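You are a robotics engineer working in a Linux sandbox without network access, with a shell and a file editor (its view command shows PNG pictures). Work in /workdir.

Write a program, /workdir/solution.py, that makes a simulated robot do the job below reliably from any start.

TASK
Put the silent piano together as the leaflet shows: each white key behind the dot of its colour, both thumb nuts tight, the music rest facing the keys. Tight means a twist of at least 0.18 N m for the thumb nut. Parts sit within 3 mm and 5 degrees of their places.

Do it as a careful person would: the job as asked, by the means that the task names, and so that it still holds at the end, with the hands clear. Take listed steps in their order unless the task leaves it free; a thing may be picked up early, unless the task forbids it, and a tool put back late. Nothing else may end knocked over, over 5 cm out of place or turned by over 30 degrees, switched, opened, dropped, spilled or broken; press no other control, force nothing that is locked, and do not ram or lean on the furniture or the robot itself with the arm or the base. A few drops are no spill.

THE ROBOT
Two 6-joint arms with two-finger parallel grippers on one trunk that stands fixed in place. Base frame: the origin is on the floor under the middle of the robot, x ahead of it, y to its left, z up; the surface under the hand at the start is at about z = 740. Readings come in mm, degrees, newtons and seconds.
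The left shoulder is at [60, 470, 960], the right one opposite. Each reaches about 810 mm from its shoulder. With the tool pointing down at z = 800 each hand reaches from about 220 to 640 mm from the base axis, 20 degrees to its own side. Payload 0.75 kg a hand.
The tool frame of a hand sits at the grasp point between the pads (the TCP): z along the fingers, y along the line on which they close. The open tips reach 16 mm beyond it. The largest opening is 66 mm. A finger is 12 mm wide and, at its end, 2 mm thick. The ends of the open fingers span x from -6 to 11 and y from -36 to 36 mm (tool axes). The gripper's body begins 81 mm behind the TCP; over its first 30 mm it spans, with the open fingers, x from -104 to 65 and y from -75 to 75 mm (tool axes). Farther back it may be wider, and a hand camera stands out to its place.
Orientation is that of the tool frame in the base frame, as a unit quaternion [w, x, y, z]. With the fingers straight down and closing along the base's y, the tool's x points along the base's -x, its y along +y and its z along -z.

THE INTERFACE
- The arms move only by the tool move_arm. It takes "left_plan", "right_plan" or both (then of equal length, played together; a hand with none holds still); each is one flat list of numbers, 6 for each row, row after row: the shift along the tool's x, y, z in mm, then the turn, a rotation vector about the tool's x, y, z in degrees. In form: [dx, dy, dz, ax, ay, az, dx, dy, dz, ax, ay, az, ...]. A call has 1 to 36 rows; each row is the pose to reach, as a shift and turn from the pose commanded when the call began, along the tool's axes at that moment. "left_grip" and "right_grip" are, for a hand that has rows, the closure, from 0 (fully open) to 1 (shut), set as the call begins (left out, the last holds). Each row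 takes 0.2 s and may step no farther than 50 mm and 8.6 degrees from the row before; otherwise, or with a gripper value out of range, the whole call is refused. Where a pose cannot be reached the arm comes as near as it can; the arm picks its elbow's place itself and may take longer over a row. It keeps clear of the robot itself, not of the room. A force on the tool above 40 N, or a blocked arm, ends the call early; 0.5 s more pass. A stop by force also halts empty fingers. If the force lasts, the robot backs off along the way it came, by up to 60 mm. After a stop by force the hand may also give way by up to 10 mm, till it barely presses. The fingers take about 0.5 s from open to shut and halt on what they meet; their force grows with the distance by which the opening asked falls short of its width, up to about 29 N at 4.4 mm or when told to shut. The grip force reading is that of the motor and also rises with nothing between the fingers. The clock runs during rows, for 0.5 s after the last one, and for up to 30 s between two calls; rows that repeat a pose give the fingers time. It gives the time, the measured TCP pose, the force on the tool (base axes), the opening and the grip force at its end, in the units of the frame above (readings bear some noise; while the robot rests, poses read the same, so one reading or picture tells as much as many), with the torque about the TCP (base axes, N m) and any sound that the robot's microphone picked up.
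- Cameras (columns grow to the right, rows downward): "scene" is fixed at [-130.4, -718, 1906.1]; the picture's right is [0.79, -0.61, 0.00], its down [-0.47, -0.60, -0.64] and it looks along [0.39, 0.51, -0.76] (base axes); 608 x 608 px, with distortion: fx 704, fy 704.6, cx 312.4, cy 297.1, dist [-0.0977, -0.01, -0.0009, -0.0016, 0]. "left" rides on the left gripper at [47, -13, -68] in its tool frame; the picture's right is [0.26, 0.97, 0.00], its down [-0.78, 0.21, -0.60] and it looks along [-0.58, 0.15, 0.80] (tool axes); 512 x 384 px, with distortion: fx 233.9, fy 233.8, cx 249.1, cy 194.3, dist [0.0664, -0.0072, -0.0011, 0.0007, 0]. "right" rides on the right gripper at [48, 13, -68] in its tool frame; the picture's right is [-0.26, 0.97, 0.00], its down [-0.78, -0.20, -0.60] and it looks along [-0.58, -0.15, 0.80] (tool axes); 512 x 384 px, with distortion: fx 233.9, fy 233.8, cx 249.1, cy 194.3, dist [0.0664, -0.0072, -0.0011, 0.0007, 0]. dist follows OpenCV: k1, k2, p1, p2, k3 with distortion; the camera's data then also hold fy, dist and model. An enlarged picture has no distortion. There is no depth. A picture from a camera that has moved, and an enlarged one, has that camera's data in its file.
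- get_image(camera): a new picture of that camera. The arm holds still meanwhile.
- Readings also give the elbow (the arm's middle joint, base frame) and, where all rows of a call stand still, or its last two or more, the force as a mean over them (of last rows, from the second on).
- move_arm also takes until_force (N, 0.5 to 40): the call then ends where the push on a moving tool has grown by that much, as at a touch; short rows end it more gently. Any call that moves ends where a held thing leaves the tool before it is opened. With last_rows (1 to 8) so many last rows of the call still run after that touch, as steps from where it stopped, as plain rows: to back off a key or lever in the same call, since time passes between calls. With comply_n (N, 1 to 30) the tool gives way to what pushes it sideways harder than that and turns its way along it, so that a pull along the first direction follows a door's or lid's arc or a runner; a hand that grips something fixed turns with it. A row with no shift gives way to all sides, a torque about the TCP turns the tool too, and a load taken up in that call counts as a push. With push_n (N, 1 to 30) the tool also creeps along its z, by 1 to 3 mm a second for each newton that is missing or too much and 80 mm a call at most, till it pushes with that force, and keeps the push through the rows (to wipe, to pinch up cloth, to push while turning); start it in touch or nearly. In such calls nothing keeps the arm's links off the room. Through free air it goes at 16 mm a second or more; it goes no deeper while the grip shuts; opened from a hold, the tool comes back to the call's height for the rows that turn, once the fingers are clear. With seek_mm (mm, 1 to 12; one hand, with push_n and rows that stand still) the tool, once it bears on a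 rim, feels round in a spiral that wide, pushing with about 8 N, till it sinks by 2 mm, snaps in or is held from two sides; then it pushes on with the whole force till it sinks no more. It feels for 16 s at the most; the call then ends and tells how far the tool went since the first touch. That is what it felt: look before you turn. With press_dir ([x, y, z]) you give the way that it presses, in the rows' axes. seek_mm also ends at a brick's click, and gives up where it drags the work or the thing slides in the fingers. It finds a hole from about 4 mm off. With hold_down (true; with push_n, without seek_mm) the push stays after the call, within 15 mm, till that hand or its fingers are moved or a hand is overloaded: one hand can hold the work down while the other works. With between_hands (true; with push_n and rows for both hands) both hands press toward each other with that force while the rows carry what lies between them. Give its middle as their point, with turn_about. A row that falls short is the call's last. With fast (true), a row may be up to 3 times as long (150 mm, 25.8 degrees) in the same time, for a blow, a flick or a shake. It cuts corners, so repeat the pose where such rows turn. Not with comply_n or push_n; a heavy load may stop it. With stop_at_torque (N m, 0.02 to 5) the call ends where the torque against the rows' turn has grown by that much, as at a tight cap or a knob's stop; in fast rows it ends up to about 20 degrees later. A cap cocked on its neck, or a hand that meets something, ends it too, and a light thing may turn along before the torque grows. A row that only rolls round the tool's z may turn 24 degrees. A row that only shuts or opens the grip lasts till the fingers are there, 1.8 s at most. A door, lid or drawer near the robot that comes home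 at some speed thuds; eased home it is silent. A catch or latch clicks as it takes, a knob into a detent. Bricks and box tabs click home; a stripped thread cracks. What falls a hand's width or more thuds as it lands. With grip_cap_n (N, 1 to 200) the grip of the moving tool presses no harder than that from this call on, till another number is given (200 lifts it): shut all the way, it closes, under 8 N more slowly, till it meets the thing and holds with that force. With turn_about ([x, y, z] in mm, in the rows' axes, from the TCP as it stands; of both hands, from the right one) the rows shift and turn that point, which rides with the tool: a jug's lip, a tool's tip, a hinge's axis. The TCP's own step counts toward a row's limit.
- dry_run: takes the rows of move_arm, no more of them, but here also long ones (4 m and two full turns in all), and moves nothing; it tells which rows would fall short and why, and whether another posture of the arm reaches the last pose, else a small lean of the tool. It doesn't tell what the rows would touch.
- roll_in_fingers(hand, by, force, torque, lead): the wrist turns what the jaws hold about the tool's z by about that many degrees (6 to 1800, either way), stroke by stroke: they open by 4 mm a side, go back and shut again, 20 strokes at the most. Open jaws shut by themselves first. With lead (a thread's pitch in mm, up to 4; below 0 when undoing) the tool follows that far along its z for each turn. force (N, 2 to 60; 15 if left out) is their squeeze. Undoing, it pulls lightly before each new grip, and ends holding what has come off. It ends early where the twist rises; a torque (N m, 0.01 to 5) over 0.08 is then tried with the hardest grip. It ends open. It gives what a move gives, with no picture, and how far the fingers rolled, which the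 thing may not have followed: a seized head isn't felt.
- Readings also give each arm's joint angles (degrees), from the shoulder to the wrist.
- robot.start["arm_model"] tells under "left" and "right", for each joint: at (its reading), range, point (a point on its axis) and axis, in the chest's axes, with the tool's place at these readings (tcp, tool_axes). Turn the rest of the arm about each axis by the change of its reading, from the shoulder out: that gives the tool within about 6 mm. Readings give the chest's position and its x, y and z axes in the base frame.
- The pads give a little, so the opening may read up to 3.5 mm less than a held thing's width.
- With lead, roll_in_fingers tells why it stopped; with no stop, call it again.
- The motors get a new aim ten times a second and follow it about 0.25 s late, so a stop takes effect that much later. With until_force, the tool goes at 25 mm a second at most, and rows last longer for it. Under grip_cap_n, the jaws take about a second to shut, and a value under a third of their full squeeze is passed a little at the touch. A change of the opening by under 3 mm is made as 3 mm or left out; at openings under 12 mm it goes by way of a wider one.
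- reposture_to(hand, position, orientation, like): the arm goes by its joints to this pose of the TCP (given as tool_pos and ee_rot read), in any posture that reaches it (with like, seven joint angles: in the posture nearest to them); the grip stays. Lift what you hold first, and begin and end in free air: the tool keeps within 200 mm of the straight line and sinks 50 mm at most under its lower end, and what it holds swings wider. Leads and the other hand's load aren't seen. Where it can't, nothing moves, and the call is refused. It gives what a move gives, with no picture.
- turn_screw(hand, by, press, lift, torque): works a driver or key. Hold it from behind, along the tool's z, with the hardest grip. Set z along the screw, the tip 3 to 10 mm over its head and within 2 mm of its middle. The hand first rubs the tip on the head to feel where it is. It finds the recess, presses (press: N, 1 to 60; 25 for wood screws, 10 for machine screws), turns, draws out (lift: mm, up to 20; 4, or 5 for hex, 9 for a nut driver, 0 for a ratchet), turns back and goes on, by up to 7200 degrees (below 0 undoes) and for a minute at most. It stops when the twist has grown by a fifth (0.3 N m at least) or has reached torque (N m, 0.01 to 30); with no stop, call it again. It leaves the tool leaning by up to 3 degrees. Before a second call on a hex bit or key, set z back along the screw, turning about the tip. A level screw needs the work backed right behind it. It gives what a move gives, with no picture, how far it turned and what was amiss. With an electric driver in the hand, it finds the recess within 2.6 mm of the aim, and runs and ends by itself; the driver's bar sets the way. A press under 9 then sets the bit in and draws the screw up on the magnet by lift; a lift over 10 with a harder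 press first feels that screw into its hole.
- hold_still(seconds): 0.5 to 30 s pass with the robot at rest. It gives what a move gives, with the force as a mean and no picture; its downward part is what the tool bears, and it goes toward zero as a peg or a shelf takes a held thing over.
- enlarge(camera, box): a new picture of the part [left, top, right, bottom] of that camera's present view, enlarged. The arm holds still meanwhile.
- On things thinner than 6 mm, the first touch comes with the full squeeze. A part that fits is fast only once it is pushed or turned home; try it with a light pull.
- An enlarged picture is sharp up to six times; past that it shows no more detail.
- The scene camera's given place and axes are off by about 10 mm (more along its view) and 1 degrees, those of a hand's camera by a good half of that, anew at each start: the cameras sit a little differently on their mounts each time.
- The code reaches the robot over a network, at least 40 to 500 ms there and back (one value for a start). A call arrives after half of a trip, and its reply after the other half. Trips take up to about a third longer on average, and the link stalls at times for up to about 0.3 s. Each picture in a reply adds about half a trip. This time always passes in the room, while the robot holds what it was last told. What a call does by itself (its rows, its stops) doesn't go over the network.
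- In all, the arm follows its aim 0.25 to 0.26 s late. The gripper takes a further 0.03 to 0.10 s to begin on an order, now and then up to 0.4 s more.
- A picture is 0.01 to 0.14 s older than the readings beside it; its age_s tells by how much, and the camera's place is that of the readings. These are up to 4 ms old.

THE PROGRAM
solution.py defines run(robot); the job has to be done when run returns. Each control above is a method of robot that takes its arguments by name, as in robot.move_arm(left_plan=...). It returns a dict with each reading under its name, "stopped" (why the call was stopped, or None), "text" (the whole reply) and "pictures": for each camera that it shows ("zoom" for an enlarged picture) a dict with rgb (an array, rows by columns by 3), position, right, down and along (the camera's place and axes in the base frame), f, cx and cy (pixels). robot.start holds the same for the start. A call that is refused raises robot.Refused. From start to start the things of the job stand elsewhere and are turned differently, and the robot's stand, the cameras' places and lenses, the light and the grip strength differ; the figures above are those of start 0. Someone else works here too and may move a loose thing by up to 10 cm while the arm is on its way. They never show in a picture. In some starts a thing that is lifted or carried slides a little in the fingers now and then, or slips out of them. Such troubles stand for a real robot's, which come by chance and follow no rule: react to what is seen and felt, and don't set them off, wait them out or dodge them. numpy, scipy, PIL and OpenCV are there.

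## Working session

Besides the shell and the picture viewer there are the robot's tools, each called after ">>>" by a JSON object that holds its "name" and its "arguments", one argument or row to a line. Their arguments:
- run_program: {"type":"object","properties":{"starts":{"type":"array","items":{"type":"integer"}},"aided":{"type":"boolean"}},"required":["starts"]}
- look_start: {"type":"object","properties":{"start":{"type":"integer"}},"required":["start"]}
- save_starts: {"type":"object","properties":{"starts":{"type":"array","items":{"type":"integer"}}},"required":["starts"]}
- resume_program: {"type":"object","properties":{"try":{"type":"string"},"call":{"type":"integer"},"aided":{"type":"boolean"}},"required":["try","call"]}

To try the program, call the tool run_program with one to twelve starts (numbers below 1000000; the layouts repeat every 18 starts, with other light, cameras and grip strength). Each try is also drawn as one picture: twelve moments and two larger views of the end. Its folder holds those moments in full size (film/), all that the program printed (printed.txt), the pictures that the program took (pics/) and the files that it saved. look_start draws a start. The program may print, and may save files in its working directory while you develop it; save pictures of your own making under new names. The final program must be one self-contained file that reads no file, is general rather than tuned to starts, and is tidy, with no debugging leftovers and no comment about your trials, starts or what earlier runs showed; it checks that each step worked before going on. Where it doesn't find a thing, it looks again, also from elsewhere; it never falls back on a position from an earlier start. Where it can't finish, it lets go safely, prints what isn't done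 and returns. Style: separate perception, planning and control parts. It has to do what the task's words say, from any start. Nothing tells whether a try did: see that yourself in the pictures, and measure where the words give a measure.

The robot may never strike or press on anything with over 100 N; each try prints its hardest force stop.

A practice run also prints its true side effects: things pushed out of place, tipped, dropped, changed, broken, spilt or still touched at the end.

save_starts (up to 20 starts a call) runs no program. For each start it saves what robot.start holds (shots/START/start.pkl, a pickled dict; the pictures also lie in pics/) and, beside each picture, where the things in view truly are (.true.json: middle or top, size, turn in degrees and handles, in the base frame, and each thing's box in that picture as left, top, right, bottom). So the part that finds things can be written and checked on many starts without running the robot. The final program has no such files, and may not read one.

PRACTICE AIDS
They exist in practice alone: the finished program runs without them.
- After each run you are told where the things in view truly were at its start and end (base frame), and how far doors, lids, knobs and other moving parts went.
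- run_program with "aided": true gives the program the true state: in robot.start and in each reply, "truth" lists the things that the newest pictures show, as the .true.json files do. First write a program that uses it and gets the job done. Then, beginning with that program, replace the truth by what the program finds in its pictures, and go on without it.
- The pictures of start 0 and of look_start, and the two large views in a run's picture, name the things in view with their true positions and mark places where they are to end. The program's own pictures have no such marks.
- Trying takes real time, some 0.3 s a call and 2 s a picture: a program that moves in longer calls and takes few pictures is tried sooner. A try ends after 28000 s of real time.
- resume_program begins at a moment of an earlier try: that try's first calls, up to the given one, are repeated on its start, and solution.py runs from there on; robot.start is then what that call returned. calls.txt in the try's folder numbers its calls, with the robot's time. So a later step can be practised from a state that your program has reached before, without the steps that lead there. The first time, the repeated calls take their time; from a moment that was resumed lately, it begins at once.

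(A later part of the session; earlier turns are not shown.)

```bash
cd /workdir && cat src/e_plan.py src/g_arm.py
```

```text
# ======================================================================
# Planning: clearances, routes and views
# ======================================================================

def hand_points(opening):
    """Points on the hand in the tool's axes: those on the fingers' ends, and all the others."""
    ends, others = [], []
    for corners in finger_corners(opening):
        levels = corners.reshape(-1, 4, 3)
        for fraction in np.r_[0:0.6:0.075, 0.75, 1.0]:
            a, b, c, d = levels[0] + fraction * (levels[1] - levels[0])
            ring = np.concatenate([np.linspace(a, c, 5), np.linspace(b, d, 5)])
            (ends if fraction < 0.6 else others).append(ring)
        others.append(levels[2])
    others += [grid((-25, 0, 22), np.linspace(-78, 78, 12), [-66]),
               grid((45, 65), (-26, 0, 26), [-62]),
               grid((-45, -60, -75, -90, -105), np.linspace(-33, 33, 5), [-88]),
               grid([-120], (-33, 0, 33), [-112])]
    return np.concatenate(ends), np.concatenate(others)


def underside(shape):
    """Points all over a shape's bounding box, leaving out its inside."""
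    axes = [np.linspace(low, high, int((high - low) / 12) + 2) for low, high in zip(shape.low, shape.high)]
    points = grid(*axes)
    return points[np.isclose(np.abs(points - shape.middle), shape.extent).sum(1) >= 2]


class Relief:
    """The heights of everything on the table, to check clearances against."""

    ORIGIN, SIZE = np.array([100.0, -850.0]), (900, 1700)
    STAND_FRONT, STAND_HEIGHT = 195.0, 70.0

    def __init__(self, scene, without=()):
        self.table = scene.table
        heights = np.zeros(self.SIZE, np.float32)
        tops = [apply(part.pose, solid.corners()) for part in scene.parts for solid in part.shape.solids
                if part.pose is not None and part.holder is None and part.seat is None and part not in without]
        for corners in sorted(tops, key=lambda corners: corners[:, 2].max()):
            outline = cv2.convexHull(np.round(8 * (corners[:, 1::-1] - self.ORIGIN[::-1])).astype(np.int32))
            cv2.fillConvexPoly(heights, outline, float(corners[:, 2].max() - TABLE_Z), shift=3)
        heights[:int(self.STAND_FRONT - self.ORIGIN[0])] = self.STAND_HEIGHT
        if self.table is not None:
            heights = np.maximum(heights, cv2.resize(self.table.heights, self.SIZE[::-1]))
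        self.near = cv2.dilate(heights, np.ones((3, 3), np.uint8))
        self.wide = cv2.dilate(heights, np.ones((15, 15), np.uint8))

    def room(self, poses, points, wide=True):
        """For each pose, how far the lowest of the points stays above what is under it."""
        world = points @ np.swapaxes(poses[..., :3, :3], -1, -2) + poses[..., None, :3, 3]
        cells = np.clip(world[..., :2] - self.ORIGIN + 0.5, 0, np.array(self.SIZE) - 1).astype(int)
        return (world[..., 2] - TABLE_Z - (self.wide if wide else self.near)[cells[..., 0], cells[..., 1]]).min(-1)

    def hand_room(self, tools, opening):
        """Height to spare under a hand that works close to things."""
        ends, others = hand_points(opening)
        return np.minimum(self.room(tools, ends, wide=False), self.room(tools, others) - 5)


def raised(T, height):
    return shift(z=height) @ T


def straight(chain, start, goal, step=8.0):
    """Joint angles along the straight way between two tool poses."""
    distance, angle = gap(start, goal)
    count = int(max(distance / step, angle / 3)) + 1
    return chain.joints(np.stack([between(start, goal, k / count) for k in range(1, count + 1)]))


def swings(chain, start, goal):
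    """Ways between two postures: first one that turns about the vertical, then the joints' own."""
    count = int(np.abs((goal - start) * (2, 2, 2, 1, 1, 1)).max() / 4) + 2
    fractions = np.linspace(0, 1, count + 1)[1:]
    A, B = chain.tool(start), chain.tool(goal)
    by_joints = goal[0] - start[0] - goal[5] + start[5]
    heading = by_joints + wrap(yaw_of(B @ turn("z", 90)) - yaw_of(A @ turn("z", 90)) - by_joints)
    wrists = [(T @ shift(z=-chain.HAND))[:3, 3] for T in (A, B)]
    ends = [pose(rotation=T[:3, :3]) for T in (A, turn("z", -heading) @ B)]
    yield chain.joints(np.stack([pose(wrists[0] + f * (wrists[1] - wrists[0])) @ turn("z", f * heading)
                                 @ between(*ends, f) @ shift(z=chain.HAND) for f in fractions]))
    yield start + fractions[:, None] * (goal - start)


def route(chain, relief, start, goal, opening, load=None):
    """A free way from one posture to another: up, across as low as will do, and down.

    `load` is the held part, which has to stay over the table. Returns the joint angles, or None.
    """
    points = np.concatenate(hand_points(opening))
    if load is not None:
        points = np.concatenate([points, apply(load.in_hand, underside(load.shape))])
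    ends = [chain.tool(start), chain.tool(goal)]

    def across(a, b):
        for way in swings(chain, a, b):
            if chain.slack(way).min() > -2 and np.abs(np.diff(way, axis=0)).max() < 30:
                tools = np.stack([chain.tool(q) for q in way])
                if relief.room(tools, points).min() > 12 and (load is None or over_table(tools)):
                    return way

    def over_table(tools):
        inland = relief.table.from_edge((tools @ load.in_hand @ np.r_[load.shape.middle, 1])[:, :3])
        return inland.min() >= min(inland[0], inland[-1], 50) - 8

    lifts = [max(0.0, 18 - relief.room(T, points)) for T in ends]
    levels = [T[2, 3] + min(lift, 90.0) for T, lift in zip(ends, lifts)]
    for extra in (0, 15, 35, 60, 90, 130):
        tops = [raised(T, max(level, min(levels) + extra) - T[2, 3]) for T, level in zip(ends, levels)]
        up, down = straight(chain, ends[0], tops[0]), straight(chain, tops[1], ends[1])
        a, b = up[-1], chain.joints(tops[1])
        if min(chain.slack(np.vstack([up, down, b]))) < -2:
            break
        stops = [[]] if extra < 60 else [[]] + [[q] for q in detours(chain, a, b)]
        for stop in stops:
            legs = [across(*leg) for leg in zip([a] + stop, stop + [b])]
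            if all(leg is not None for leg in legs):
                return np.vstack([up, *legs, down])
    return None


def detours(chain, start, goal):
    """Postures beside the way between two others."""
    middles = (chain.tool(q) for q in ((start + goal) / 2, 0.8 * start + 0.2 * goal, 0.2 * start + 0.8 * goal))
    postures = [chain.joints(shift(x, 0, z) @ middle) for middle in middles
                for x, z in ((-60, 0), (60, 0), (-130, 20), (0, 80), (-100, 100))]
    return [q for q in postures if chain.slack(q) > 0]


class Views:
    """A stock of postures, high over the near half of the table, from which a hand can look."""

    def __init__(self, chain, side):
        rng = np.random.default_rng(0)
        draws = rng.uniform((250, -60, 890, -180, -10, -25), (440, 620, 1080, 180, 50, 25), (2500, 6))
        tools = np.stack([pointing((x, side * y, z), *angles) for x, y, z, *angles in draws])
        postures = chain.joints(tools)
        usable = (chain.slack(postures) > 6) & (postures[:, 2] > 28) & (np.abs(postures[:, 3]) < 70)
        self.chain, self.postures, self.tools = chain, postures[usable], tools[usable]

    def sight(self, lens, points, farthest):
        """Which points each posture would show, through the lens of an earlier picture."""
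        cameras = self.tools @ self.chain.camera_in_tool()
        offsets = points - cameras[:, None, :3, 3]
        distances = np.linalg.norm(offsets, axis=2)
        return lens.shows(lens.project(offsets @ cameras[:, :3, :3]), 12) \
            & (distances < farthest) & (-offsets[..., 2] > 0.66 * distances)

    def travel(self, q):
        return np.abs((self.postures - q) * (2, 2, 2, 1, 1, 1)).max(1)


# ======================================================================
# Control: the arms
# ======================================================================

class Trouble(Exception):
    """A step didn't go as planned; the job looks again and retries."""


class Arm:
    """One arm, steered joint by joint so that its sag and friction are made up for."""

    WIDEST = 66.0
    WHOLE_PICTURE = (0, 0, 512, 384)
    LEAST_STEP = np.array([0.025, 0.04, 0.04, 0.08, 0.08, 0.1])

    def __init__(self, robot, hand):
        self.robot, self.hand = robot, hand
        start = robot.start
        shoulder = np.array(start["chest position"]) + start["arm_model"][hand]["point"][1]
        self.side = np.sign(shoulder[1])
        self.signs = np.array([-self.side, 1, 1, -self.side, 1, -self.side])
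        self.nominal = Chain(shoulder)
        self.read(start)
        self.chain = Chain(shoulder, inverse(self.nominal.tool(self.q)) @ self.camera_pose(start["pictures"][hand]))
        self.aim, self.learned, self.table_colours = None, np.zeros((2, 6)), []

    @staticmethod
    def camera_pose(data):
        return pose(data["position"], orthonormal(np.array([data["right"], data["down"], data["along"]]).T))

    def read(self, reply):
        """Take the joint angles from a reply, sharpened by the finer reading of the tool's pose."""
        w, x, y, z = reply[f"{self.hand}_ee_rot"]
        tool = pose(reply[f"{self.hand}_tool_pos"], Rotation.from_quat([x, y, z, w]).as_matrix())
        q = self.signs * np.delete(reply[f"{self.hand}_joint angles"], 2)
        weights = 1 / np.array([0.12, 0.12, 0.12, 0.06, 0.06, 0.06])
        slopes = np.vstack([self.nominal.jacobian(q, tool) * weights[:, None], np.eye(6) / 0.035])
        misses = np.r_[to_vector(inverse(self.nominal.tool(q)) @ tool) * weights, np.zeros(6)]
        self.q = q + np.linalg.lstsq(slopes, misses, rcond=None)[0]
        self.opening = float(reply[f"{self.hand}_grip_width"])

    def tool(self):
        return self.chain.tool(self.q)

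    def picture(self, box=WHOLE_PICTURE):
        data = self.robot.enlarge(camera=self.hand, box=[float(edge) for edge in box])["pictures"]["zoom"]
        q = self.nominal.joints(self.camera_pose(data) @ inverse(self.chain.mount))
        colour = table_colour(data["rgb"])
        if colour is not None and len(self.table_colours) < 8:
            self.table_colours.append(colour)
        gain = COLOURS[TABLE] / np.median(self.table_colours or [COLOURS[TABLE]], axis=0)
        picture = Picture(data, self.hand, q, self.opening, gain)
        picture.place(self.chain, 4)
        return picture

    def anchor(self):
        """Command the pose that the arm stands in, so that later rows count from a known pose."""
        aim = self.nominal.tool(self.q - self.lag(self.q, np.zeros(6)))
        x, y, z, w = Rotation.from_matrix(aim[:3, :3]).as_quat()
        self.read(self.robot.reposture_to(hand=self.hand, position=aim[:3, 3].tolist(), orientation=[w, x, y, z],
                                          like=np.insert(self.signs * self.q, 2, 0).tolist()))
        self.aim = aim

    def lag(self, q, direction):
        """How far each joint stands beyond its command after moving that way (0: at rest)."""
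        torque = self.nominal.gravity(q)
        sag = 0.2 * np.array([0, 1, 0, 0, 0, 0]) + torque * (0, 0.125, 0.17, 1.3, 1.3, 0)
        friction = np.array([0.12, 0.15, 0.5, 0.15, 0.22, 0.25]) + np.abs(torque) * (0, 0.085, 0, 0, 0, 0)
        return sag - direction * friction + ((1 + direction) * self.learned[0] + (1 - direction) * self.learned[1]) / 2

    def play(self, aims, **options):
        """Send commanded poses as rows, in as many calls as they need."""
        rows = []
        for aim in aims:
            last = rows[-1] if rows else self.aim
            distance, angle = gap(last, aim)
            count = int(max(distance / 48, angle / 8.3)) + 1
            rows += [between(last, aim, k / count) for k in range(1, count + 1)]
        while rows:
            count = 1
            while count < min(len(rows), 36) and gap(self.aim, rows[count])[1] < 160:
                count += 1
            plan = [float(value) for row in rows[:count] for value in to_vector(inverse(self.aim) @ row)]
            reply = self.robot.move_arm(**{f"{self.hand}_plan": plan}, **options)
            self.read(reply)
            self.aim, rows = rows[count - 1], rows[count:]
            if reply["stopped"]:
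                self.aim = None
                raise Trouble(f"the {self.hand} arm was stopped: {reply['stopped']}")

    def follow(self, way, pace=30.0, **options):
        """Move through postures at up to `pace` mm a row, slowing down toward the end."""
        if self.aim is None:
            self.anchor()
        way = np.vstack([self.q, way])
        tools = [self.nominal.tool(q) for q in way]
        lengths = [max(distance, 4.5 * angle * pace / 30, 1e-6) for distance, angle in map(gap, tools, tools[1:])]
        marks = np.r_[0, np.cumsum(lengths)]
        stations, stride = [marks[-1]], min(pace, 2.0)
        while stations[0] > 1.3 * stride:
            stations.insert(0, stations[0] - stride)
            stride = min(pace, 2.2 * stride)
        postures = np.stack([np.interp(stations, marks, angles) for angles in way.T], axis=1)
        aims, since, direction = [], self.q, np.zeros(6)
        for q in postures:
            moved = np.abs(q - since) > self.LEAST_STEP
            direction, since = np.where(moved, np.sign(q - since), direction), np.where(moved, q, since)
            aims.append(self.nominal.tool(q - self.lag(q, direction)))
        self.play(aims + aims[-1:], **options)
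        return direction

    def learn(self, goal, direction):
        """Correct the friction model by where the joints came to rest."""
        miss = np.clip(self.q - goal, -0.5, 0.5)
        self.learned += 0.8 * miss * np.array([direction > 0, direction < 0])
        self.learned = np.clip(self.learned, -0.9, 0.9)

    def miss(self, T):
        distance, angle = gap(self.tool(), T)
        return distance + 1.5 * angle

    def settle(self, T, tolerance=0.6, tries=6):
        """Bring the tool to a nearby pose in free air."""
        goal = self.chain.joints(T)
        if np.isnan(goal).any():
            raise Trouble(f"the {self.hand} arm can't reach that far")
        for _ in range(tries):
            if self.miss(T) < tolerance:
                break
            self.learn(goal, self.follow(straight(self.chain, self.tool(), T), pace=8.0))
        return self.miss(T)

    def grip(self, opening, **options):
        if self.aim is None:
            self.anchor()
        self.play([self.aim] * 3, **{f"{self.hand}_grip": float(np.clip(1 - opening / self.WIDEST, 0, 1))}, **options)
```

```bash
cd /workdir && cat src/h_job.py dev/trace.py dev/e5.py dev/lib.py dev/mont.py
```

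```text
# ======================================================================
# Control: the job
# ======================================================================

class Job:
    def __init__(self, robot):
        self.robot = robot
        self.arms = {hand: Arm(robot, hand) for hand in HANDS}
        self.scene = Scene({hand: arm.chain for hand, arm in self.arms.items()})
        self.views = {hand: Views(arm.chain, arm.side) for hand, arm in self.arms.items()}
        self.lenses, self.survey_pictures = {}, []

    # ----- moving about -----

    def load(self, arm):
        return next((part for part in self.scene.parts if part.holder == arm.hand), None)

    def travel(self, arm, goal, **options):
        """Go to a posture by a free way, with the other arm out of the way."""
        for other in self.arms.values():
            if other is not arm and self.load(other) is None:
                self.park(other)
        self.go(arm, goal, **options)

    def go(self, arm, goal, **options):
        load = self.load(arm)
        way = route(arm.chain, Relief(self.scene), arm.q, goal, arm.opening, load)
        if way is None:
            raise Trouble(f"no free way for the {arm.hand} arm")
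        arm.follow(way, 30.0 if load is None else 22.0, **options)

    def park(self, arm):
        place = np.array([300.0, arm.side * 470.0, 960.0])
        if np.linalg.norm(arm.tool()[:3, 3] - place) > 60:
            goal = arm.chain.joints(pointing(place, 180))
            self.go(arm, np.r_[goal[:5], np.clip(arm.q[5], -150, 150)])

    # ----- looking over the table -----

    def study_from(self, arm, posture):
        self.travel(arm, posture)
        picture = self.lenses[arm.hand] = arm.picture()
        self.survey_pictures.append(picture)
        self.scene.study(picture)

    def survey(self):
        """Calibrate both arms on the bed, then look around until every part is found."""
        scene = self.scene
        for arm in self.arms.values():
            arm.grip(Arm.WIDEST)
            self.lenses[arm.hand] = arm.picture()
        cells = grid(np.arange(220.0, 821, 30), np.arange(-720.0, 721, 30), [TABLE_Z])
        interest = np.exp(-((cells[:, 0] - 450) / 220) ** 2 - (cells[:, 1] / 200) ** 2)
        for arm in self.arms.values():
            views = self.views[arm.hand]
            used = np.zeros(len(views.postures), bool)
            for _ in range(12):
                sightings = sum(picture.hand == arm.hand and landmark == scene.bed.landmark
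                                for picture, landmark, *_ in scene.calibration.sightings)
                if scene.bed.pose is None:
                    sight = views.sight(self.lenses[arm.hand], cells, 520)
                    best = (sight @ interest).argmax()
                    interest[sight[best]] *= 0.5
                elif sightings < 2 or scene.calibration.doubt(arm.hand) > 0.45:
                    best = self.telling_view(arm, used, sightings)
                else:
                    break
                used[best] = True
                self.study_from(arm, views.postures[best])
        if scene.bed.pose is None:
            raise Trouble("the key bed is not to be seen")
        interest = np.exp(-((cells[:, 0] - scene.bed.pose[0, 3]) / 330) ** 2 - ((cells[:, 1] - scene.bed.pose[1, 3]) / 650) ** 2)
        interest[scene.bed.covers(cells)] = 0
        for count in range(16):
            if count >= 4 and not scene.missing():
                break
            sights = {hand: views.sight(self.lenses[hand], cells, 480) for hand, views in self.views.items()}
            worth = {hand: sights[hand] @ interest / (1 + self.views[hand].travel(arm.q) / 1500) for hand, arm in self.arms.items()}
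            hand = max(HANDS, key=lambda hand: worth[hand].max())
            best = worth[hand].argmax()
            interest[sights[hand][best]] *= 0.35
            self.study_from(self.arms[hand], self.views[hand].postures[best])
        scene.table = TableMap(self.survey_pictures, scene)

    def telling_view(self, arm, used, sightings):
        """The view of the bed that would tell the most about an arm's errors."""
        scene, views, bed = self.scene, self.views[arm.hand], self.scene.bed
        shown = views.sight(self.lenses[arm.hand], apply(bed.pose, bed.template.points), 460).mean(1) * ~used
        choices = np.nonzero(shown >= min(0.55, 0.9 * shown.max()) if sightings else shown == shown.max())[0]
        noise = 2 * scene.calibration.MODEL_ERROR
        gains = [np.linalg.slogdet(noise + scene.calibration.spread(arm.hand, q, bed.pose, bed.landmark))[1]
                 for q in views.postures[choices]]
        return choices[np.argmax(gains + 2 * shown[choices] - views.travel(arm.q)[choices] / 300)]


# ---------------------------------------------------------------- development only
import pickle, time, traceback, os
np.set_printoptions(precision=2, suppress=True, linewidth=200)
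LOG = {'calls': [], 'pics': [], 'notes': []}
NOTES = open('notes.txt', 'w')
def note(*a): print('[%d %.0f]' % (len(LOG['calls']), LOG.get('clock', 0)), *a, file=NOTES, flush=True)
class Spy:
    def __init__(s, r): s.r = r; s.start = r.start; s.Refused = r.Refused
    def __getattr__(s, n):
        def f(**kw):
            rep = getattr(s.r, n)(**kw)
            LOG['calls'].append((n, kw, {k: v for k, v in rep.items() if k != 'pictures'})); LOG['clock'] = rep.get('clock', LOG.get('clock', 0))
            if n == 'enlarge': LOG['pics'].append(dict(rep['pictures']['zoom'], hand=kw['camera'], call=len(LOG['calls']), truth=rep.get('truth')))
            elif rep.get('stopped') or 'reach' in rep['text'] or n not in ('move_arm', 'reposture_to') or 'sound' in rep['text'] or 'heard' in rep['text']:
                note(n, rep.get('stopped'), [t for t in rep['text'].split('\n') if not t.startswith(('left_', 'right_', 'chest', 'clock')) and 'joints allow' not in t])
            return rep
        return f
_picture = Arm.picture
def picture(self, *a, **k):
    p = _picture(self, *a, **k); LOG['pics'][-1].update(q=p.q, opening=p.opening, gain=COLOURS[TABLE] / np.median(self.table_colours or [COLOURS[TABLE]], axis=0)); p.number = len(LOG['pics']) - 1; return p
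Arm.picture = picture
def state(job):
    return dict(chains={h: (a.chain.shoulder, a.chain.mount, a.chain.errors.copy()) for h, a in job.arms.items()},
                parts=[(p.name, p.pose, p.holder, p.in_hand, p.seat) for p in job.scene.parts], learned={h: a.learned.copy() for h, a in job.arms.items()},
                colours={h: a.table_colours for h, a in job.arms.items()}, table=None if job.scene.table is None else (job.scene.table.inland, job.scene.table.heights))
def run(robot):
    t0, c0 = time.time(), time.process_time(); job = Job(Spy(robot))
    try: main(job)
    except Exception: print(traceback.format_exc()[-900:]); note(traceback.format_exc())
    finally:
        LOG['state'] = state(job); LOG['start'] = dict(robot.start); pickle.dump(LOG, open('log.pkl', 'wb'))
        print('real %.0f cpu %.0f pics %d' % (time.time() - t0, time.process_time() - c0, len(LOG['pics'])))
_study=Scene.study
def study(self,pic):
    n=len(self.calibration.sightings); _study(self,pic)
    note('study',pic.number,pic.hand,len(self.calibration.sightings)-n,'doubt %.2f'%self.calibration.doubt(pic.hand),'missing',[p.name[:5] for p in self.missing()])
Scene.study=study
_learn=Arm.learn
def learn(self,goal,d):
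    note('  learn',self.hand,d.astype(int),self.q-goal,'miss %.2f'%self.miss(self.chain.tool(goal))); _learn(self,goal,d)
Arm.learn=learn
def zoom(arm,P,size):
    C=arm.chain.camera(arm.q); X=apply(inverse(C),P); u=X[:2]/X[2]*234+[249,194]; w=np.clip(size/X[2]*234/2,45,250)
    u=np.clip(u,[w,w*.75],[512-w,384-w*.75]); return arm.picture([u[0]-w,u[1]-w*.75,u[0]+w,u[1]+w*.75])
def main(job):
    job.survey(); sc=job.scene; rng=np.random.default_rng(0); LOG['close']=[]; LOG['surveyed']=state(job)
    for h,a in job.arms.items(): note(h,a.chain.errors)
    print('missing',[p.name for p in sc.missing()])
    tg=[('left',sc.whites[0],[0,-100,15],130),('left',sc.whites[0],[0,50,15],170),('left',sc.rail,[80,0,12],130),('right',sc.blacks[0],[0,-40,15],130),('right',sc.nuts[0],[0,0,6],60),('right',sc.rest,[0,0,35],200),('right',sc.bed,[90,50,40],110)]
    for h,part,P,size in tg:
        if part.pose is None: continue
        a=job.arms[h]; P=apply(part.pose,P); dirs=[]
        for k in range(3):
            for t in range(3000):
                T=pointing((0,0,0),rng.uniform(-180,180),rng.uniform(-15,60),rng.uniform(-20,20)); C=T@a.chain.camera_in_tool(); ray=C[:3,:3]@unit(np.array([0,-.42,1]))
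                T[:3,3]=P-ray*max(150,size*1.1)-C[:3,3]; q=a.chain.joints(T)
                if t==0: R=Relief(sc)
                if a.chain.slack(q)>5 and R.hand_room(T,66)>25 and -ray[2]>(.93 if k==0 else .5) and all(ray@d<.8+t/20000 for d in dirs): break
            else: continue
            dirs.append(ray)
            try: job.travel(a,q)
            except Trouble as e: note(e); continue
            note('arrive miss %.2f'%a.miss(T),a.q-q); note('settled %.2f'%a.settle(T,.5)); p=zoom(a,P,size); LOG['close'].append((p.number,sc.parts.index(part)))
    for h,a in job.arms.items(): note(h,a.learned)
import sys,json,glob,pickle,time; sys.path.insert(0,'/workdir/dev')
for f in sorted(glob.glob('/workdir/src/*.py')): exec(compile(open(f).read(),f,'exec'))
from mont import montage
np.set_printoptions(precision=2,suppress=True,linewidth=200)
def camT(p): return pose(p['position'],orthonormal(np.array([p['right'],p['down'],p['along']]).T))
def read(r,h):
    q=r[h+'_ee_rot']; return pose(r[h+'_tool_pos'],Rotation.from_quat([q[1],q[2],q[3],q[0]]).as_matrix())
def overlay(pic,bodies,sc=1,reach=1.5):
    im=cv2.resize(np.clip(pic.rgb,0,255).astype(np.uint8)[...,::-1],None,fx=sc,fy=sc,interpolation=cv2.INTER_CUBIC)
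    for k,(shape,T) in enumerate(bodies):
        e=Edges(pic,shape,T,bodies[:k]+bodies[k+1:])
        if not len(e.ids): continue
        e.search(T,reach*max(1,pic.f/400)); uv=pic.pixels_of(apply(T,e.points)); m=np.full(len(uv),9.); m[e.found]=np.abs(e.misses(T)[0])
        for q,mm,f in zip(uv,m,e.found): cv2.circle(im,tuple(np.round((q+.5)*sc-.5).astype(int).tolist()),1,(0,255,0) if mm<.7 else (0,255,255) if f else (0,0,255),-1)
    return im
import sys,cv2,numpy as np,glob
def montage(ims,cols,out,scale=1,labels=None):
    H=max(i.shape[0] for i in ims); W=max(i.shape[1] for i in ims)
    rows=(len(ims)+cols-1)//cols
    M=np.zeros((rows*H,cols*W,3),np.uint8)
    for k,i in enumerate(ims):
        i=i.copy()
        if labels: cv2.putText(i,str(labels[k]),(4,18),0,0.6,(0,255,255),2)
        M[k//cols*H:k//cols*H+i.shape[0],k%cols*W:k%cols*W+i.shape[1]]=i
    if scale!=1: M=cv2.resize(M,None,fx=scale,fy=scale,interpolation=cv2.INTER_AREA if scale<1 else cv2.INTER_CUBIC)
    cv2.imwrite(out,M)
if __name__=='__main__':
    d=sys.argv[1]; cols=int(sys.argv[2]); sc=float(sys.argv[3]); ids=sys.argv[4:]
    fs=[sorted(glob.glob(f'{d}/pics/{int(i):03d}_*.png'))[0] for i in ids]
    montage([cv2.imread(f) for f in fs],cols,'/workdir/tmp/a.png',sc,ids)
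```

>>> {"name": "run_program", "arguments": {
  "starts": [0,7,3,6]
}}

```text
start 0: the program ran to its end; ended at 605 s after 243 calls; force stops 0; side effects: none; picture: runs/008_start0/film.png
truly, at the start (base frame, mm): key bed middle [433.0, 51.0, 772.0], turned -84.0 degrees; red dot key middle [433.0, 425.0, 747.0], turned -89.0 degrees; black key middle [450.0, -223.0, 753.0], turned -89.0 degrees; orange dot key middle [418.0, 217.0, 747.0], turned -90.0 degrees; black key middle [537.0, -269.0, 753.0], turned -90.0 degrees; yellow dot key middle [418.0, 327.0, 747.0], turned -90.0 degrees; green dot key middle [460.0, -166.0, 747.0], turned -90.0 degrees; black key middle [459.0, -314.0, 753.0], turned -93.0 degrees; teal dot key middle [488.0, 553.0, 747.0], turned -123.0 degrees; black key middle [442.0, -347.0, 753.0], turned -90.0 degrees; blue dot key middle [438.0, -119.0, 747.0], turned -93.0 degrees; black key middle [472.0, -431.0, 753.0], turned -108.0 degrees; purple dot key middle [459.0, 374.0, 747.0], turned -89.0 degrees; pink dot key middle [469.0, 272.0, 747.0], turned -86.0 degrees; key rail middle [228.0, 420.0, 752.0], turned 82.0 degrees; music rest middle [284.0, -289.0, 782.0], turned -117.0 degrees
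truly, at the end (base frame, mm): key bed middle [433.0, 51.0, 772.0], turned -84.0 degrees; red dot key middle [433.0, 425.0, 747.0], turned -89.0 degrees; black key middle [450.0, -223.0, 753.0], turned -89.0 degrees; orange dot key middle [418.0, 217.0, 747.0], turned -90.0 degrees; black key middle [537.0, -269.0, 753.0], turned -90.0 degrees; yellow dot key middle [418.0, 327.0, 747.0], turned -90.0 degrees; green dot key middle [460.0, -166.0, 747.0], turned -90.0 degrees; black key middle [459.0, -314.0, 753.0], turned -93.0 degrees; teal dot key middle [488.0, 553.0, 747.0], turned -123.0 degrees; black key middle [442.0, -347.0, 753.0], turned -90.0 degrees; blue dot key middle [438.0, -119.0, 747.0], turned -93.0 degrees; black key middle [472.0, -431.0, 753.0], turned -108.0 degrees; purple dot key middle [459.0, 374.0, 747.0], turned -89.0 degrees; pink dot key middle [469.0, 272.0, 747.0], turned -86.0 degrees; key rail middle [228.0, 420.0, 752.0], turned 82.0 degrees; music rest middle [252.0, -264.0, 782.0], turned -128.0 degrees
missing ['music rest']
real 1355 cpu 100 pics 52

start 7: the program ran to its end; ended at 639 s after 245 calls; force stops 0; side effects: none; picture: runs/008_start7/film.png
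truly, at the start (base frame, mm): key bed middle [533.0, 51.0, 772.0], turned -87.0 degrees; red dot key middle [453.0, 428.0, 747.0], turned -92.0 degrees; black key middle [543.0, -227.0, 753.0], turned -93.0 degrees; orange dot key middle [507.0, 213.0, 747.0], turned -90.0 degrees; black key middle [583.0, -268.0, 753.0], turned -91.0 degrees; yellow dot key middle [534.0, 310.0, 747.0], turned -94.0 degrees; green dot key middle [518.0, -175.0, 747.0], turned -90.0 degrees; black key middle [565.0, -306.0, 753.0], turned -86.0 degrees; teal dot key middle [484.0, 579.0, 747.0], turned 145.0 degrees; black key middle [542.0, -347.0, 753.0], turned -90.0 degrees; blue dot key middle [567.0, -119.0, 747.0], turned -89.0 degrees; black key middle [572.0, -415.0, 753.0], turned -101.0 degrees; purple dot key middle [524.0, 372.0, 747.0], turned -85.0 degrees; pink dot key middle [569.0, 259.0, 747.0], turned -89.0 degrees; key rail middle [353.0, 219.0, 752.0], turned -89.0 degrees; music rest middle [395.0, -277.0, 782.0], turned -80.0 degrees
truly, at the end (base frame, mm): key bed middle [533.0, 51.0, 772.0], turned -87.0 degrees; red dot key middle [453.0, 428.0, 747.0], turned -92.0 degrees; black key middle [543.0, -227.0, 753.0], turned -93.0 degrees; orange dot key middle [507.0, 213.0, 747.0], turned -90.0 degrees; black key middle [583.0, -268.0, 753.0], turned -91.0 degrees; yellow dot key middle [534.0, 310.0, 747.0], turned -94.0 degrees; green dot key middle [518.0, -174.0, 747.0], turned -90.0 degrees; black key middle [565.0, -306.0, 753.0], turned -85.0 degrees; teal dot key middle [484.0, 579.0, 747.0], turned 145.0 degrees; black key middle [542.0, -347.0, 753.0], turned -90.0 degrees; blue dot key middle [567.0, -119.0, 747.0], turned -89.0 degrees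; black key middle [572.0, -415.0, 753.0], turned -101.0 degrees; purple dot key middle [524.0, 372.0, 747.0], turned -85.0 degrees; pink dot key middle [569.0, 259.0, 747.0], turned -89.0 degrees; key rail middle [353.0, 219.0, 752.0], turned -89.0 degrees; music rest middle [420.0, -257.0, 768.0], turned -72.0 degrees
missing ['music rest']
real 1403 cpu 92 pics 51

start 3: the program ran to its end; ended at 535 s after 245 calls; force stops 0; side effects: none; picture: runs/008_start3/film.png
truly, at the start (base frame, mm): key bed middle [365.0, -41.0, 772.0], turned -86.0 degrees; red dot key middle [433.0, 327.0, 747.0], turned -88.0 degrees; black key middle [379.0, -326.0, 753.0], turned -89.0 degrees; orange dot key middle [408.0, 136.0, 747.0], turned -90.0 degrees; black key middle [445.0, -373.0, 753.0], turned -89.0 degrees; yellow dot key middle [430.0, 236.0, 747.0], turned -91.0 degrees; green dot key middle [435.0, -276.0, 747.0], turned -88.0 degrees; black key middle [422.0, -405.0, 753.0], turned -88.0 degrees; teal dot key middle [541.0, 385.0, 747.0], turned -97.0 degrees; black key middle [455.0, -446.0, 753.0], turned -91.0 degrees; blue dot key middle [427.0, -222.0, 747.0], turned -91.0 degrees; black key middle [567.0, -491.0, 753.0], turned -94.0 degrees; purple dot key middle [417.0, 281.0, 747.0], turned -90.0 degrees; pink dot key middle [426.0, 179.0, 747.0], turned -90.0 degrees; key rail middle [241.0, 233.0, 752.0], turned -94.0 degrees; music rest middle [258.0, -447.0, 782.0], turned -75.0 degrees
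truly, at the end (base frame, mm): key bed middle [365.0, -41.0, 772.0], turned -86.0 degrees; red dot key middle [433.0, 327.0, 747.0], turned -88.0 degrees; black key middle [379.0, -326.0, 753.0], turned -89.0 degrees; orange dot key middle [408.0, 136.0, 747.0], turned -90.0 degrees; black key middle [445.0, -373.0, 753.0], turned -89.0 degrees; yellow dot key middle [430.0, 236.0, 747.0], turned -91.0 degrees; green dot key middle [435.0, -276.0, 747.0], turned -88.0 degrees; black key middle [422.0, -405.0, 753.0], turned -88.0 degrees; teal dot key middle [541.0, 385.0, 747.0], turned -97.0 degrees; black key middle [455.0, -446.0, 753.0], turned -91.0 degrees; blue dot key middle [427.0, -222.0, 747.0], turned -91.0 degrees; black key middle [567.0, -491.0, 753.0], turned -94.0 degrees; purple dot key middle [417.0, 281.0, 747.0], turned -90.0 degrees; pink dot key middle [426.0, 179.0, 747.0], turned -90.0 degrees; key rail middle [241.0, 233.0, 752.0], turned -94.0 degrees; music rest middle [258.0, -447.0, 782.0], turned -75.0 degrees
missing ['music rest']
real 1230 cpu 102 pics 55

start 6: the program ran to its end; ended at 559 s after 233 calls; force stops 0; side effects: none; picture: runs/008_start6/film.png
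truly, at the start (base frame, mm): key bed middle [361.0, 49.0, 772.0], turned 85.0 degrees; red dot key middle [439.0, 434.0, 747.0], turned -88.0 degrees; black key middle [447.0, -215.0, 753.0], turned -89.0 degrees; orange dot key middle [418.0, 217.0, 747.0], turned -90.0 degrees; black key middle [444.0, -260.0, 753.0], turned -97.0 degrees; yellow dot key middle [475.0, 322.0, 747.0], turned 92.0 degrees; green dot key middle [396.0, -179.0, 747.0], turned -91.0 degrees; black key middle [435.0, -308.0, 753.0], turned -95.0 degrees; teal dot key middle [413.0, 525.0, 747.0], turned -99.0 degrees; black key middle [419.0, -349.0, 753.0], turned -91.0 degrees; blue dot key middle [436.0, -131.0, 747.0], turned -87.0 degrees; black key middle [447.0, -407.0, 753.0], turned -77.0 degrees; purple dot key middle [412.0, 378.0, 747.0], turned -87.0 degrees; pink dot key middle [391.0, 266.0, 747.0], turned -85.0 degrees; key rail middle [255.0, 476.0, 752.0], turned 90.0 degrees; music rest middle [220.0, -331.0, 782.0], turned -87.0 degrees
truly, at the end (base frame, mm): key bed middle [361.0, 49.0, 772.0], turned 85.0 degrees; red dot key middle [439.0, 434.0, 747.0], turned -88.0 degrees; black key middle [447.0, -215.0, 753.0], turned -89.0 degrees; orange dot key middle [418.0, 217.0, 747.0], turned -90.0 degrees; black key middle [444.0, -260.0, 753.0], turned -97.0 degrees; yellow dot key middle [475.0, 322.0, 747.0], turned 92.0 degrees; green dot key middle [396.0, -179.0, 747.0], turned -91.0 degrees; black key middle [435.0, -308.0, 753.0], turned -95.0 degrees; teal dot key middle [413.0, 525.0, 747.0], turned -99.0 degrees; black key middle [419.0, -349.0, 753.0], turned -91.0 degrees; blue dot key middle [436.0, -131.0, 747.0], turned -87.0 degrees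; black key middle [447.0, -407.0, 753.0], turned -77.0 degrees; purple dot key middle [412.0, 378.0, 747.0], turned -87.0 degrees; pink dot key middle [391.0, 266.0, 747.0], turned -85.0 degrees; key rail middle [255.0, 476.0, 752.0], turned 90.0 degrees; music rest middle [220.0, -331.0, 782.0], turned -87.0 degrees
missing ['music rest']
real 1293 cpu 126 pics 56
```

```bash
cd /workdir && cut -c1-220 runs/008_start0/notes.txt | head -150
```

```text
[10 21] study 2 left 3 doubt 4.91 missing ['red k', 'orang', 'yello', 'green', 'teal ', 'blue ', 'purpl', 'pink ', 'black', 'black', 'black', 'key r', 'music', 'thumb', 'thumb']
[13 35] study 3 left 3 doubt 2.69 missing ['red k', 'orang', 'yello', 'green', 'teal ', 'blue ', 'purpl', 'pink ', 'black', 'black', 'black', 'key r', 'music']
[15 42] study 4 left 5 doubt 1.16 missing ['red k', 'orang', 'yello', 'green', 'teal ', 'blue ', 'purpl', 'pink ', 'black', 'key r', 'music']
[18 54] study 5 left 6 doubt 0.84 missing ['orang', 'green', 'teal ', 'blue ', 'black', 'key r', 'music']
[21 69] study 6 left 10 doubt 0.64 missing ['orang', 'green', 'teal ', 'blue ', 'music']
[24 82] study 7 left 6 doubt 0.51 missing ['green', 'teal ', 'blue ', 'music']
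[26 88] study 8 left 5 doubt 0.50 missing ['green', 'teal ', 'blue ', 'black', 'music']
[29 99] study 9 left 8 doubt 0.47 missing ['teal ', 'blue ', 'music']
[31 106] study 10 left 10 doubt 0.44 missing ['teal ', 'blue ', 'music']
[35 124] study 11 right 11 doubt 4.04 missing ['teal ', 'blue ', 'music']
[38 136] study 12 right 8 doubt 2.59 missing ['teal ', 'blue ', 'music']
[41 147] study 13 right 12 doubt 0.86 missing ['teal ', 'blue ', 'music']
[43 154] study 14 right 6 doubt 0.58 missing ['teal ', 'music']
[45 164] study 15 right 7 doubt 0.56 missing ['teal ', 'music']
[48 173] study 16 right 6 doubt 0.49 missing ['teal ', 'music']
[50 181] study 17 right 5 doubt 0.44 missing ['teal ', 'music']
[53 196] study 18 left 6 doubt 0.43 missing ['music']
[56 207] study 19 right 5 doubt 0.43 missing ['key r', 'music']
[58 216] study 20 right 5 doubt 0.43 missing ['key r', 'music']
[61 227] study 21 left 6 doubt 0.42 missing ['music']
[64 238] study 22 right 0 doubt 0.43 missing ['music']
[68 252] study 23 left 7 doubt 0.41 missing ['music']
[71 262] study 24 left 4 doubt 0.40 missing ['music']
[74 273] study 25 right 2 doubt 0.42 missing ['music']
[76 280] study 26 right 10 doubt 0.41 missing ['music']
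[79 292] study 27 left 6 doubt 0.40 missing ['music']
[82 300] study 28 right 6 doubt 0.41 missing ['music']
[84 309] study 29 right 4 doubt 0.40 missing ['music']
[87 321] study 30 left 6 doubt 0.39 missing ['music']
[89 326] study 31 left 8 doubt 0.38 missing ['music']
[92 336] study 32 right 0 doubt 0.40 missing ['music']
[95 346] study 33 left 5 doubt 0.37 missing ['music']
[95 346] left [ 0.18 -0.39 -0.38  0.17  0.51 -2.4   4.37  1.32  3.47 -0.32 -0.21 -0.32  0.26  1.81 -1.12 -0.03  0.62  0.01]
[95 346] right [ 0.08  0.3  -0.14  0.91 -1.7   2.21  1.44  6.11 -0.02 -0.29 -0.06  0.05 -0.26 -1.81 -0.12  0.16 -0.11  0.  ]
[96 359] arrive miss 1.79 [ 0.04 -0.03  0.13  0.18  0.12  0.01]
[97 360]   learn left [-1  0 -1 -1 -1  0] [ 0.05 -0.05 -0.5  -0.21  0.31  0.31] miss 3.31
[98 362]   learn left [-1  1  1  1 -1 -1] [-0.03  0.06  0.04  0.19 -0.27 -0.42] miss 1.37
[99 363]   learn left [ 1 -1 -1 -1  1  1] [ 0.25 -0.04  0.1   0.07  0.19  0.38] miss 2.72
[100 364]   learn left [-1  1 -1  0 -1 -1] [ 0.29 -0.01  0.    0.09  0.1   0.49] miss 2.34
[101 365]   learn left [-1  0  0 -1 -1 -1] [-0.23 -0.04  0.02  0.1   0.02 -0.3 ] miss 1.24
[102 366]   learn left [ 1  1  0 -1  0  1] [-0.11 -0.02 -0.    0.07 -0.02 -0.21] miss 0.75
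[102 366] settled 0.75
[104 371] arrive miss 2.58 [-0.14  0.13  0.03 -0.13 -0.4   0.4 ]
[105 372]   learn left [ 1 -1  0  1  1 -1] [-0.11  0.15  0.01  0.08 -0.1  -0.2 ] miss 0.95
[106 373]   learn left [ 1 -1  0 -1  1  1] [-0.1   0.15 -0.01  0.09 -0.1  -0.2 ] miss 0.85
[107 374]   learn left [ 1 -1  0 -1  1  1] [-0.1  -0.15 -0.01 -0.14  0.1   0.19] miss 1.03
[108 376]   learn left [ 1  1  0  1 -1 -1] [-0.05 -0.02  0.04  0.17 -0.37 -0.09] miss 1.82
[109 377]   learn left [ 1  0  0 -1  1  0] [ 0.15  0.01 -0.01 -0.53 -0.11  0.91] miss 0.87
[110 378]   learn left [-1  0  0  1  1 -1] [ 0.04 -0.03 -0.01 -0.53 -0.    0.51] miss 0.93
[110 378] settled 0.93
[113 386] arrive miss 3.42 [-0.11  0.01  0.08  0.16  0.48 -0.05]
[114 388]   learn left [ 1  0 -1 -1 -1  0] [-0.02  0.03  0.05  0.08  0.54 -0.05] miss 3.09
[115 389]   learn left [ 0  0 -1 -1 -1  0] [-0.05  0.02  0.    0.    0.15 -0.04] miss 0.99
[116 390]   learn left [ 1  0  0  0 -1  0] [-0.02  0.    0.01 -0.01 -0.01  0.04] miss 0.22
[116 390] settled 0.22
[119 399] arrive miss 1.08 [-0.12 -0.06  0.17  0.39 -0.23 -0.22]
[120 401]   learn left [ 1  1 -1 -1  1  1] [ 0.1  -0.03  0.08  0.49 -0.1   0.19] miss 2.79
[121 402]   learn left [-1  0 -1 -1  1 -1] [-0.07 -0.01  0.04  0.3   0.47 -0.12] miss 2.49
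[122 403]   learn left [ 1  0 -1 -1 -1  1] [ 0.07  0.01 -0.13 -0.18 -0.23  0.01] miss 1.86
[123 404]   learn left [-1  0  1  1  1  0] [ 0.04 -0.04  0.35  0.53 -0.22 -0.09] miss 2.55
[124 405]   learn left [-1  0 -1 -1  1  0] [-0.15 -0.04  0.2  -0.02  0.01  0.07] miss 2.01
[125 407]   learn left [ 1  0 -1  0  0  0] [-0.16 -0.05 -0.03 -0.04  0.07 -0.13] miss 1.40
[125 407] settled 1.40
[128 416] arrive miss 1.82 [ 0.    0.19 -0.13 -0.39  0.11 -0.02]
[129 418]   learn left [ 0 -1  1  1 -1  0] [ 0.04  0.17 -0.13 -0.53 -0.01  0.04] miss 2.57
[130 419]   learn left [-1 -1  1  1  0  0] [ 0.02 -0.04  0.06 -0.01  0.01 -0.14] miss 0.55
[131 420]   learn left [ 0  1 -1  0  0  1] [ 0.01  0.09  0.05 -0.23  0.19  0.16] miss 1.26
[132 421]   learn left [ 0 -1 -1  1 -1 -1] [ 0.   -0.3  -0.01 -0.23 -0.2   0.16] miss 3.56
[133 423]   learn left [ 0  1  0  1  1 -1] [ 0.   -0.03 -0.06  0.18  0.28 -0.24] miss 1.34
[134 424]   learn left [ 0  0  1 -1 -1  1] [ 0.01  0.   -0.04 -0.3   0.29 -0.23] miss 2.22
[134 424] settled 2.22
[136 429] arrive miss 1.13 [-0.01  0.03 -0.2   0.16  0.19 -0.01]
[137 430]   learn left [ 0  0  1 -1 -1  0] [-0.01  0.06 -0.24  0.15  0.19 -0.01] miss 1.10
[138 431]   learn left [ 0 -1  1 -1 -1  0] [-0.01  0.06  0.11 -0.07 -0.32  0.09] miss 1.57
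[139 432]   learn left [ 0 -1 -1  0  1  0] [-0.01  0.01 -0.2  -0.04 -0.02  0.08] miss 1.59
[140 433]   learn left [0 0 1 0 0 0] [ 0.03 -0.   -0.21 -0.01 -0.01  0.19] miss 1.81
[141 435]   learn left [-1  0  1  0  0 -1] [ 0.03 -0.02 -0.02 -0.   -0.02  0.19] miss 0.67
[142 436]   learn left [-1  0  0  0  0 -1] [ 0.05 -0.   -0.02  0.01 -0.03  0.2 ] miss 0.71
[142 436] settled 0.71
[144 441] arrive miss 1.52 [-0.06 -0.09  0.09  0.09  0.16 -0.24]
[145 442]   learn left [ 1  1 -1 -1 -1  1] [ 0.03  0.07  0.05 -0.11  0.14 -0.15] miss 1.44
[146 444]   learn left [-1 -1 -1  1 -1  1] [-0.03  0.08 -0.04  0.1  -0.13 -0.02] miss 0.90
[147 445]   learn left [ 1 -1  1 -1  1  0] [ 0.17  0.01  0.28 -0.02 -0.14  0.18] miss 1.91
[148 446]   learn left [-1  0 -1  0  1 -1] [ 0.1   0.03  0.17  0.08 -0.03 -0.33] miss 2.13
[149 447]   learn left [-1  0 -1  0  0  1] [-0.12  0.01 -0.26  0.08  0.06 -0.23] miss 1.87
[150 448]   learn left [1 0 1 0 0 1] [-0.11 -0.01  0.13  0.07 -0.05  0.36] miss 1.75
[150 448] settled 1.75
[152 452] arrive miss 3.51 [ 0.29 -0.36 -0.13  0.01 -0.08  0.51]
[153 453]   learn left [-1  1  1  0  1 -1] [ 0.2  -0.15 -0.16  0.12  0.09  0.22] miss 2.21
[154 454]   learn left [-1  1  1 -1 -1 -1] [-0.11  0.04 -0.16  0.08  0.08 -0.01] miss 1.27
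[155 456]   learn left [ 1 -1  1 -1 -1  0] [-0.12  0.02 -0.1  -0.1  -0.03  0.02] miss 1.31
[156 457]   learn left [1 0 1 1 0 0] [ 0.1   0.01  0.38  0.07 -0.15 -0.  ] miss 2.98
[157 458]   learn left [-1  0 -1  0  1  0] [ 0.09  0.02 -0.27  0.02  0.43  0.31] miss 1.65
[158 459]   learn left [-1  0  1  0 -1 -1] [ 0.02  0.01 -0.26  0.01  0.12  0.29] miss 2.03
[158 459] settled 2.03
[160 463] arrive miss 2.88 [ 0.08  0.07  0.33  0.09 -0.08  0.05]
[161 464]   learn left [-1 -1 -1 -1  0  0] [ 0.06 -0.12  0.15  0.09 -0.05  0.05] miss 0.90
[162 466]   learn left [-1  1 -1 -1  0  0] [ 0.04 -0.13  0.14  0.08 -0.18  0.05] miss 0.73
[163 467]   learn left [-1  1 -1  0  1  0] [0.05 0.24 0.03 0.07 0.04 0.05] miss 1.87
[164 468]   learn left [-1 -1  0  0  0  0] [-0.24  0.2  -0.03  0.21  0.15 -0.14] miss 1.60
[165 469]   learn left [ 1 -1  0 -1 -1  1] [ 0.08  0.16 -0.03 -0.01  0.19  0.07] miss 1.30
[166 470]   learn left [-1 -1  0  0 -1  0] [ 0.1  -0.04 -0.05 -0.01  0.14  0.05] miss 0.86
[166 470] settled 0.86
[169 478] arrive miss 1.65 [-0.    0.3  -0.6   0.07  0.53  0.42]
[170 479]   learn right [ 0 -1  1  0 -1 -1] [ 0.    0.24 -0.08 -0.03  0.11 -0.08] miss 2.03
[171 480]   learn right [ 0 -1  1  0 -1  0] [ 0.    0.18 -0.02 -0.04  0.11 -0.08] miss 1.81
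[172 482]   learn right [ 0 -1  0  0 -1  0] [ 0.01 -0.17  0.01 -0.04  0.02 -0.06] miss 1.67
[173 483]   learn right [0 1 0 0 0 0] [ 0.   -0.1  -0.   -0.02  0.02  0.01] miss 1.02
[174 484]   learn right [0 1 0 0 0 0] [ 0.   -0.09 -0.   -0.02  0.01  0.01] miss 0.93
[175 485]   learn right [0 1 0 0 0 0] [ 0.   -0.    0.04 -0.02  0.04  0.01] miss 0.44
[175 485] settled 0.44
[177 490] arrive miss 2.66 [ 0.1  -0.11  0.04 -0.16 -0.44  0.34]
[178 491]   learn right [-1  1  0  1  1 -1] [ 0.02  0.07  0.02  0.05 -0.14 -0.05] miss 0.66
[179 492]   learn right [ 0 -1  0  0  1  0] [ 0.01 -0.15  0.04  0.04 -0.02 -0.06] miss 1.17
[180 493]   learn right [0 1 0 0 0 0] [ 0.01  0.26  0.05  0.04 -0.14  0.13] miss 2.34
[181 494]   learn right [ 0 -1 -1  0  1 -1] [ 0.04 -0.08 -0.16 -0.14 -0.03 -0.04] miss 2.45
[182 496]   learn right [-1  1  1  1  0  0] [-0.   -0.1   0.17 -0.04 -0.34 -0.04] miss 0.70
[183 497]   learn right [ 0  1 -1  0  1  0] [ 0.   -0.04 -0.03  0.05  0.18 -0.24] miss 0.75
[183 497] settled 0.75
[185 504] arrive miss 2.60 [-0.09  0.07  0.    0.13  0.65 -0.08]
[186 505]   learn right [ 1 -1  0 -1 -1  0] [-0.06 -0.01 -0.07  0.14  0.34 -0.27] miss 1.96
[187 506]   learn right [ 1  0  1 -1 -1  1] [ 0.01 -0.05  0.18  0.06 -0.04 -0.16] miss 1.07
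[188 507]   learn right [ 0  1 -1  0  0  1] [ 0.06  0.   -0.08  0.06 -0.06  0.06] miss 0.80
[189 508]   learn right [-1  0  1  0  0  0] [ 0.06  0.01 -0.09  0.07 -0.06  0.06] miss 0.90
[190 510]   learn right [-1  0  1  0  0  0] [ 0.06  0.01 -0.08  0.06 -0.03  0.06] miss 0.73
[191 511]   learn right [-1  0  1  0  0  0] [ 0.07 -0.01 -0.03  0.07 -0.03  0.05] miss 0.54
[191 511] settled 0.54
[193 517] arrive miss 1.57 [ 0.02  0.12 -0.09 -0.04  0.33  0.03]
[194 518]   learn right [ 0 -1  1  0 -1  0] [ 0.03  0.18 -0.22 -0.07  0.03  0.04] miss 1.04
[195 520]   learn right [-1 -1  1  0  0  0] [-0.03  0.01  0.08 -0.06 -0.06  0.12] miss 0.93
[196 521]   learn right [ 1  0 -1  0  0 -1] [ 0.07 -0.01  0.09 -0.07 -0.07  0.01] miss 0.75
[197 522]   learn right [-1  0 -1  0  0  0] [-0.   -0.03 -0.2  -0.05 -0.05  0.03] miss 2.11
[198 523]   learn right [0 0 1 0 0 0] [-0.   -0.05  0.44 -0.02 -0.18 -0.07] miss 2.54
[199 524]   learn right [ 0  1 -1  0  1  0] [ 0.02 -0.05  0.46 -0.16 -0.07 -0.08] miss 3.36
[199 524] settled 3.36
[201 531] arrive miss 1.49 [-0.14  0.2  -0.36  0.04  0.49 -0.12]
[202 532]   learn right [ 1 -1  1  0 -1  1] [-0.13 -0.36  0.47  0.12 -0.7  -0.14] miss 2.36
[203 534]   learn right [ 1  1 -1 -1  1  1] [ 0.06 -0.17  0.26 -0.02  0.27  0.08] miss 2.59
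[204 535]   learn right [-1  1 -1  0 -1  0] [-0.13  0.03 -0.09 -0.08  0.13  0.18] miss 1.78
[205 536]   learn right [ 1  0  1  0 -1 -1] [-0.04  0.01 -0.06 -0.05 -0.04 -0.12] miss 0.88
[206 537]   learn right [1 0 1 0 0 1] [-0.02  0.03 -0.12 -0.05 -0.01 -0.13] miss 0.95
[207 538]   learn right [0 0 1 0 0 1] [-0.01  0.02 -0.13 -0.06 -0.01  0.4 ] miss 1.33
[207 538] settled 1.33
[210 551] arrive miss 2.10 [ 0.06  0.04 -0.15  0.11 -0.17  0.14]
[211 552]   learn right [-1 -1  1 -1  1 -1] [-0.17  0.04 -0.18  0.14 -0.01 -0.22] miss 2.18
[212 554]   learn right [ 1 -1  1 -1  0  1] [-0.16  0.01 -0.13  0.13 -0.03 -0.14] miss 2.05
[213 555]   learn right [ 1  0  1 -1  0  1] [ 0.23  0.01 -0.04 -0.27 -0.03  0.16] miss 1.71
[214 556]   learn right [-1  0  0  1  0 -1] [ 0.26  0.01 -0.04 -0.3  -0.12  0.14] miss 1.89
[215 557]   learn right [-1  0  0  1  1 -1] [-0.12 -0.   -0.09  0.43  0.21 -0.25] miss 1.30
[216 558]   learn right [ 1  0  1 -1 -1  1] [-0.12 -0.   -0.11  0.32 -0.2  -0.24] miss 2.58
```

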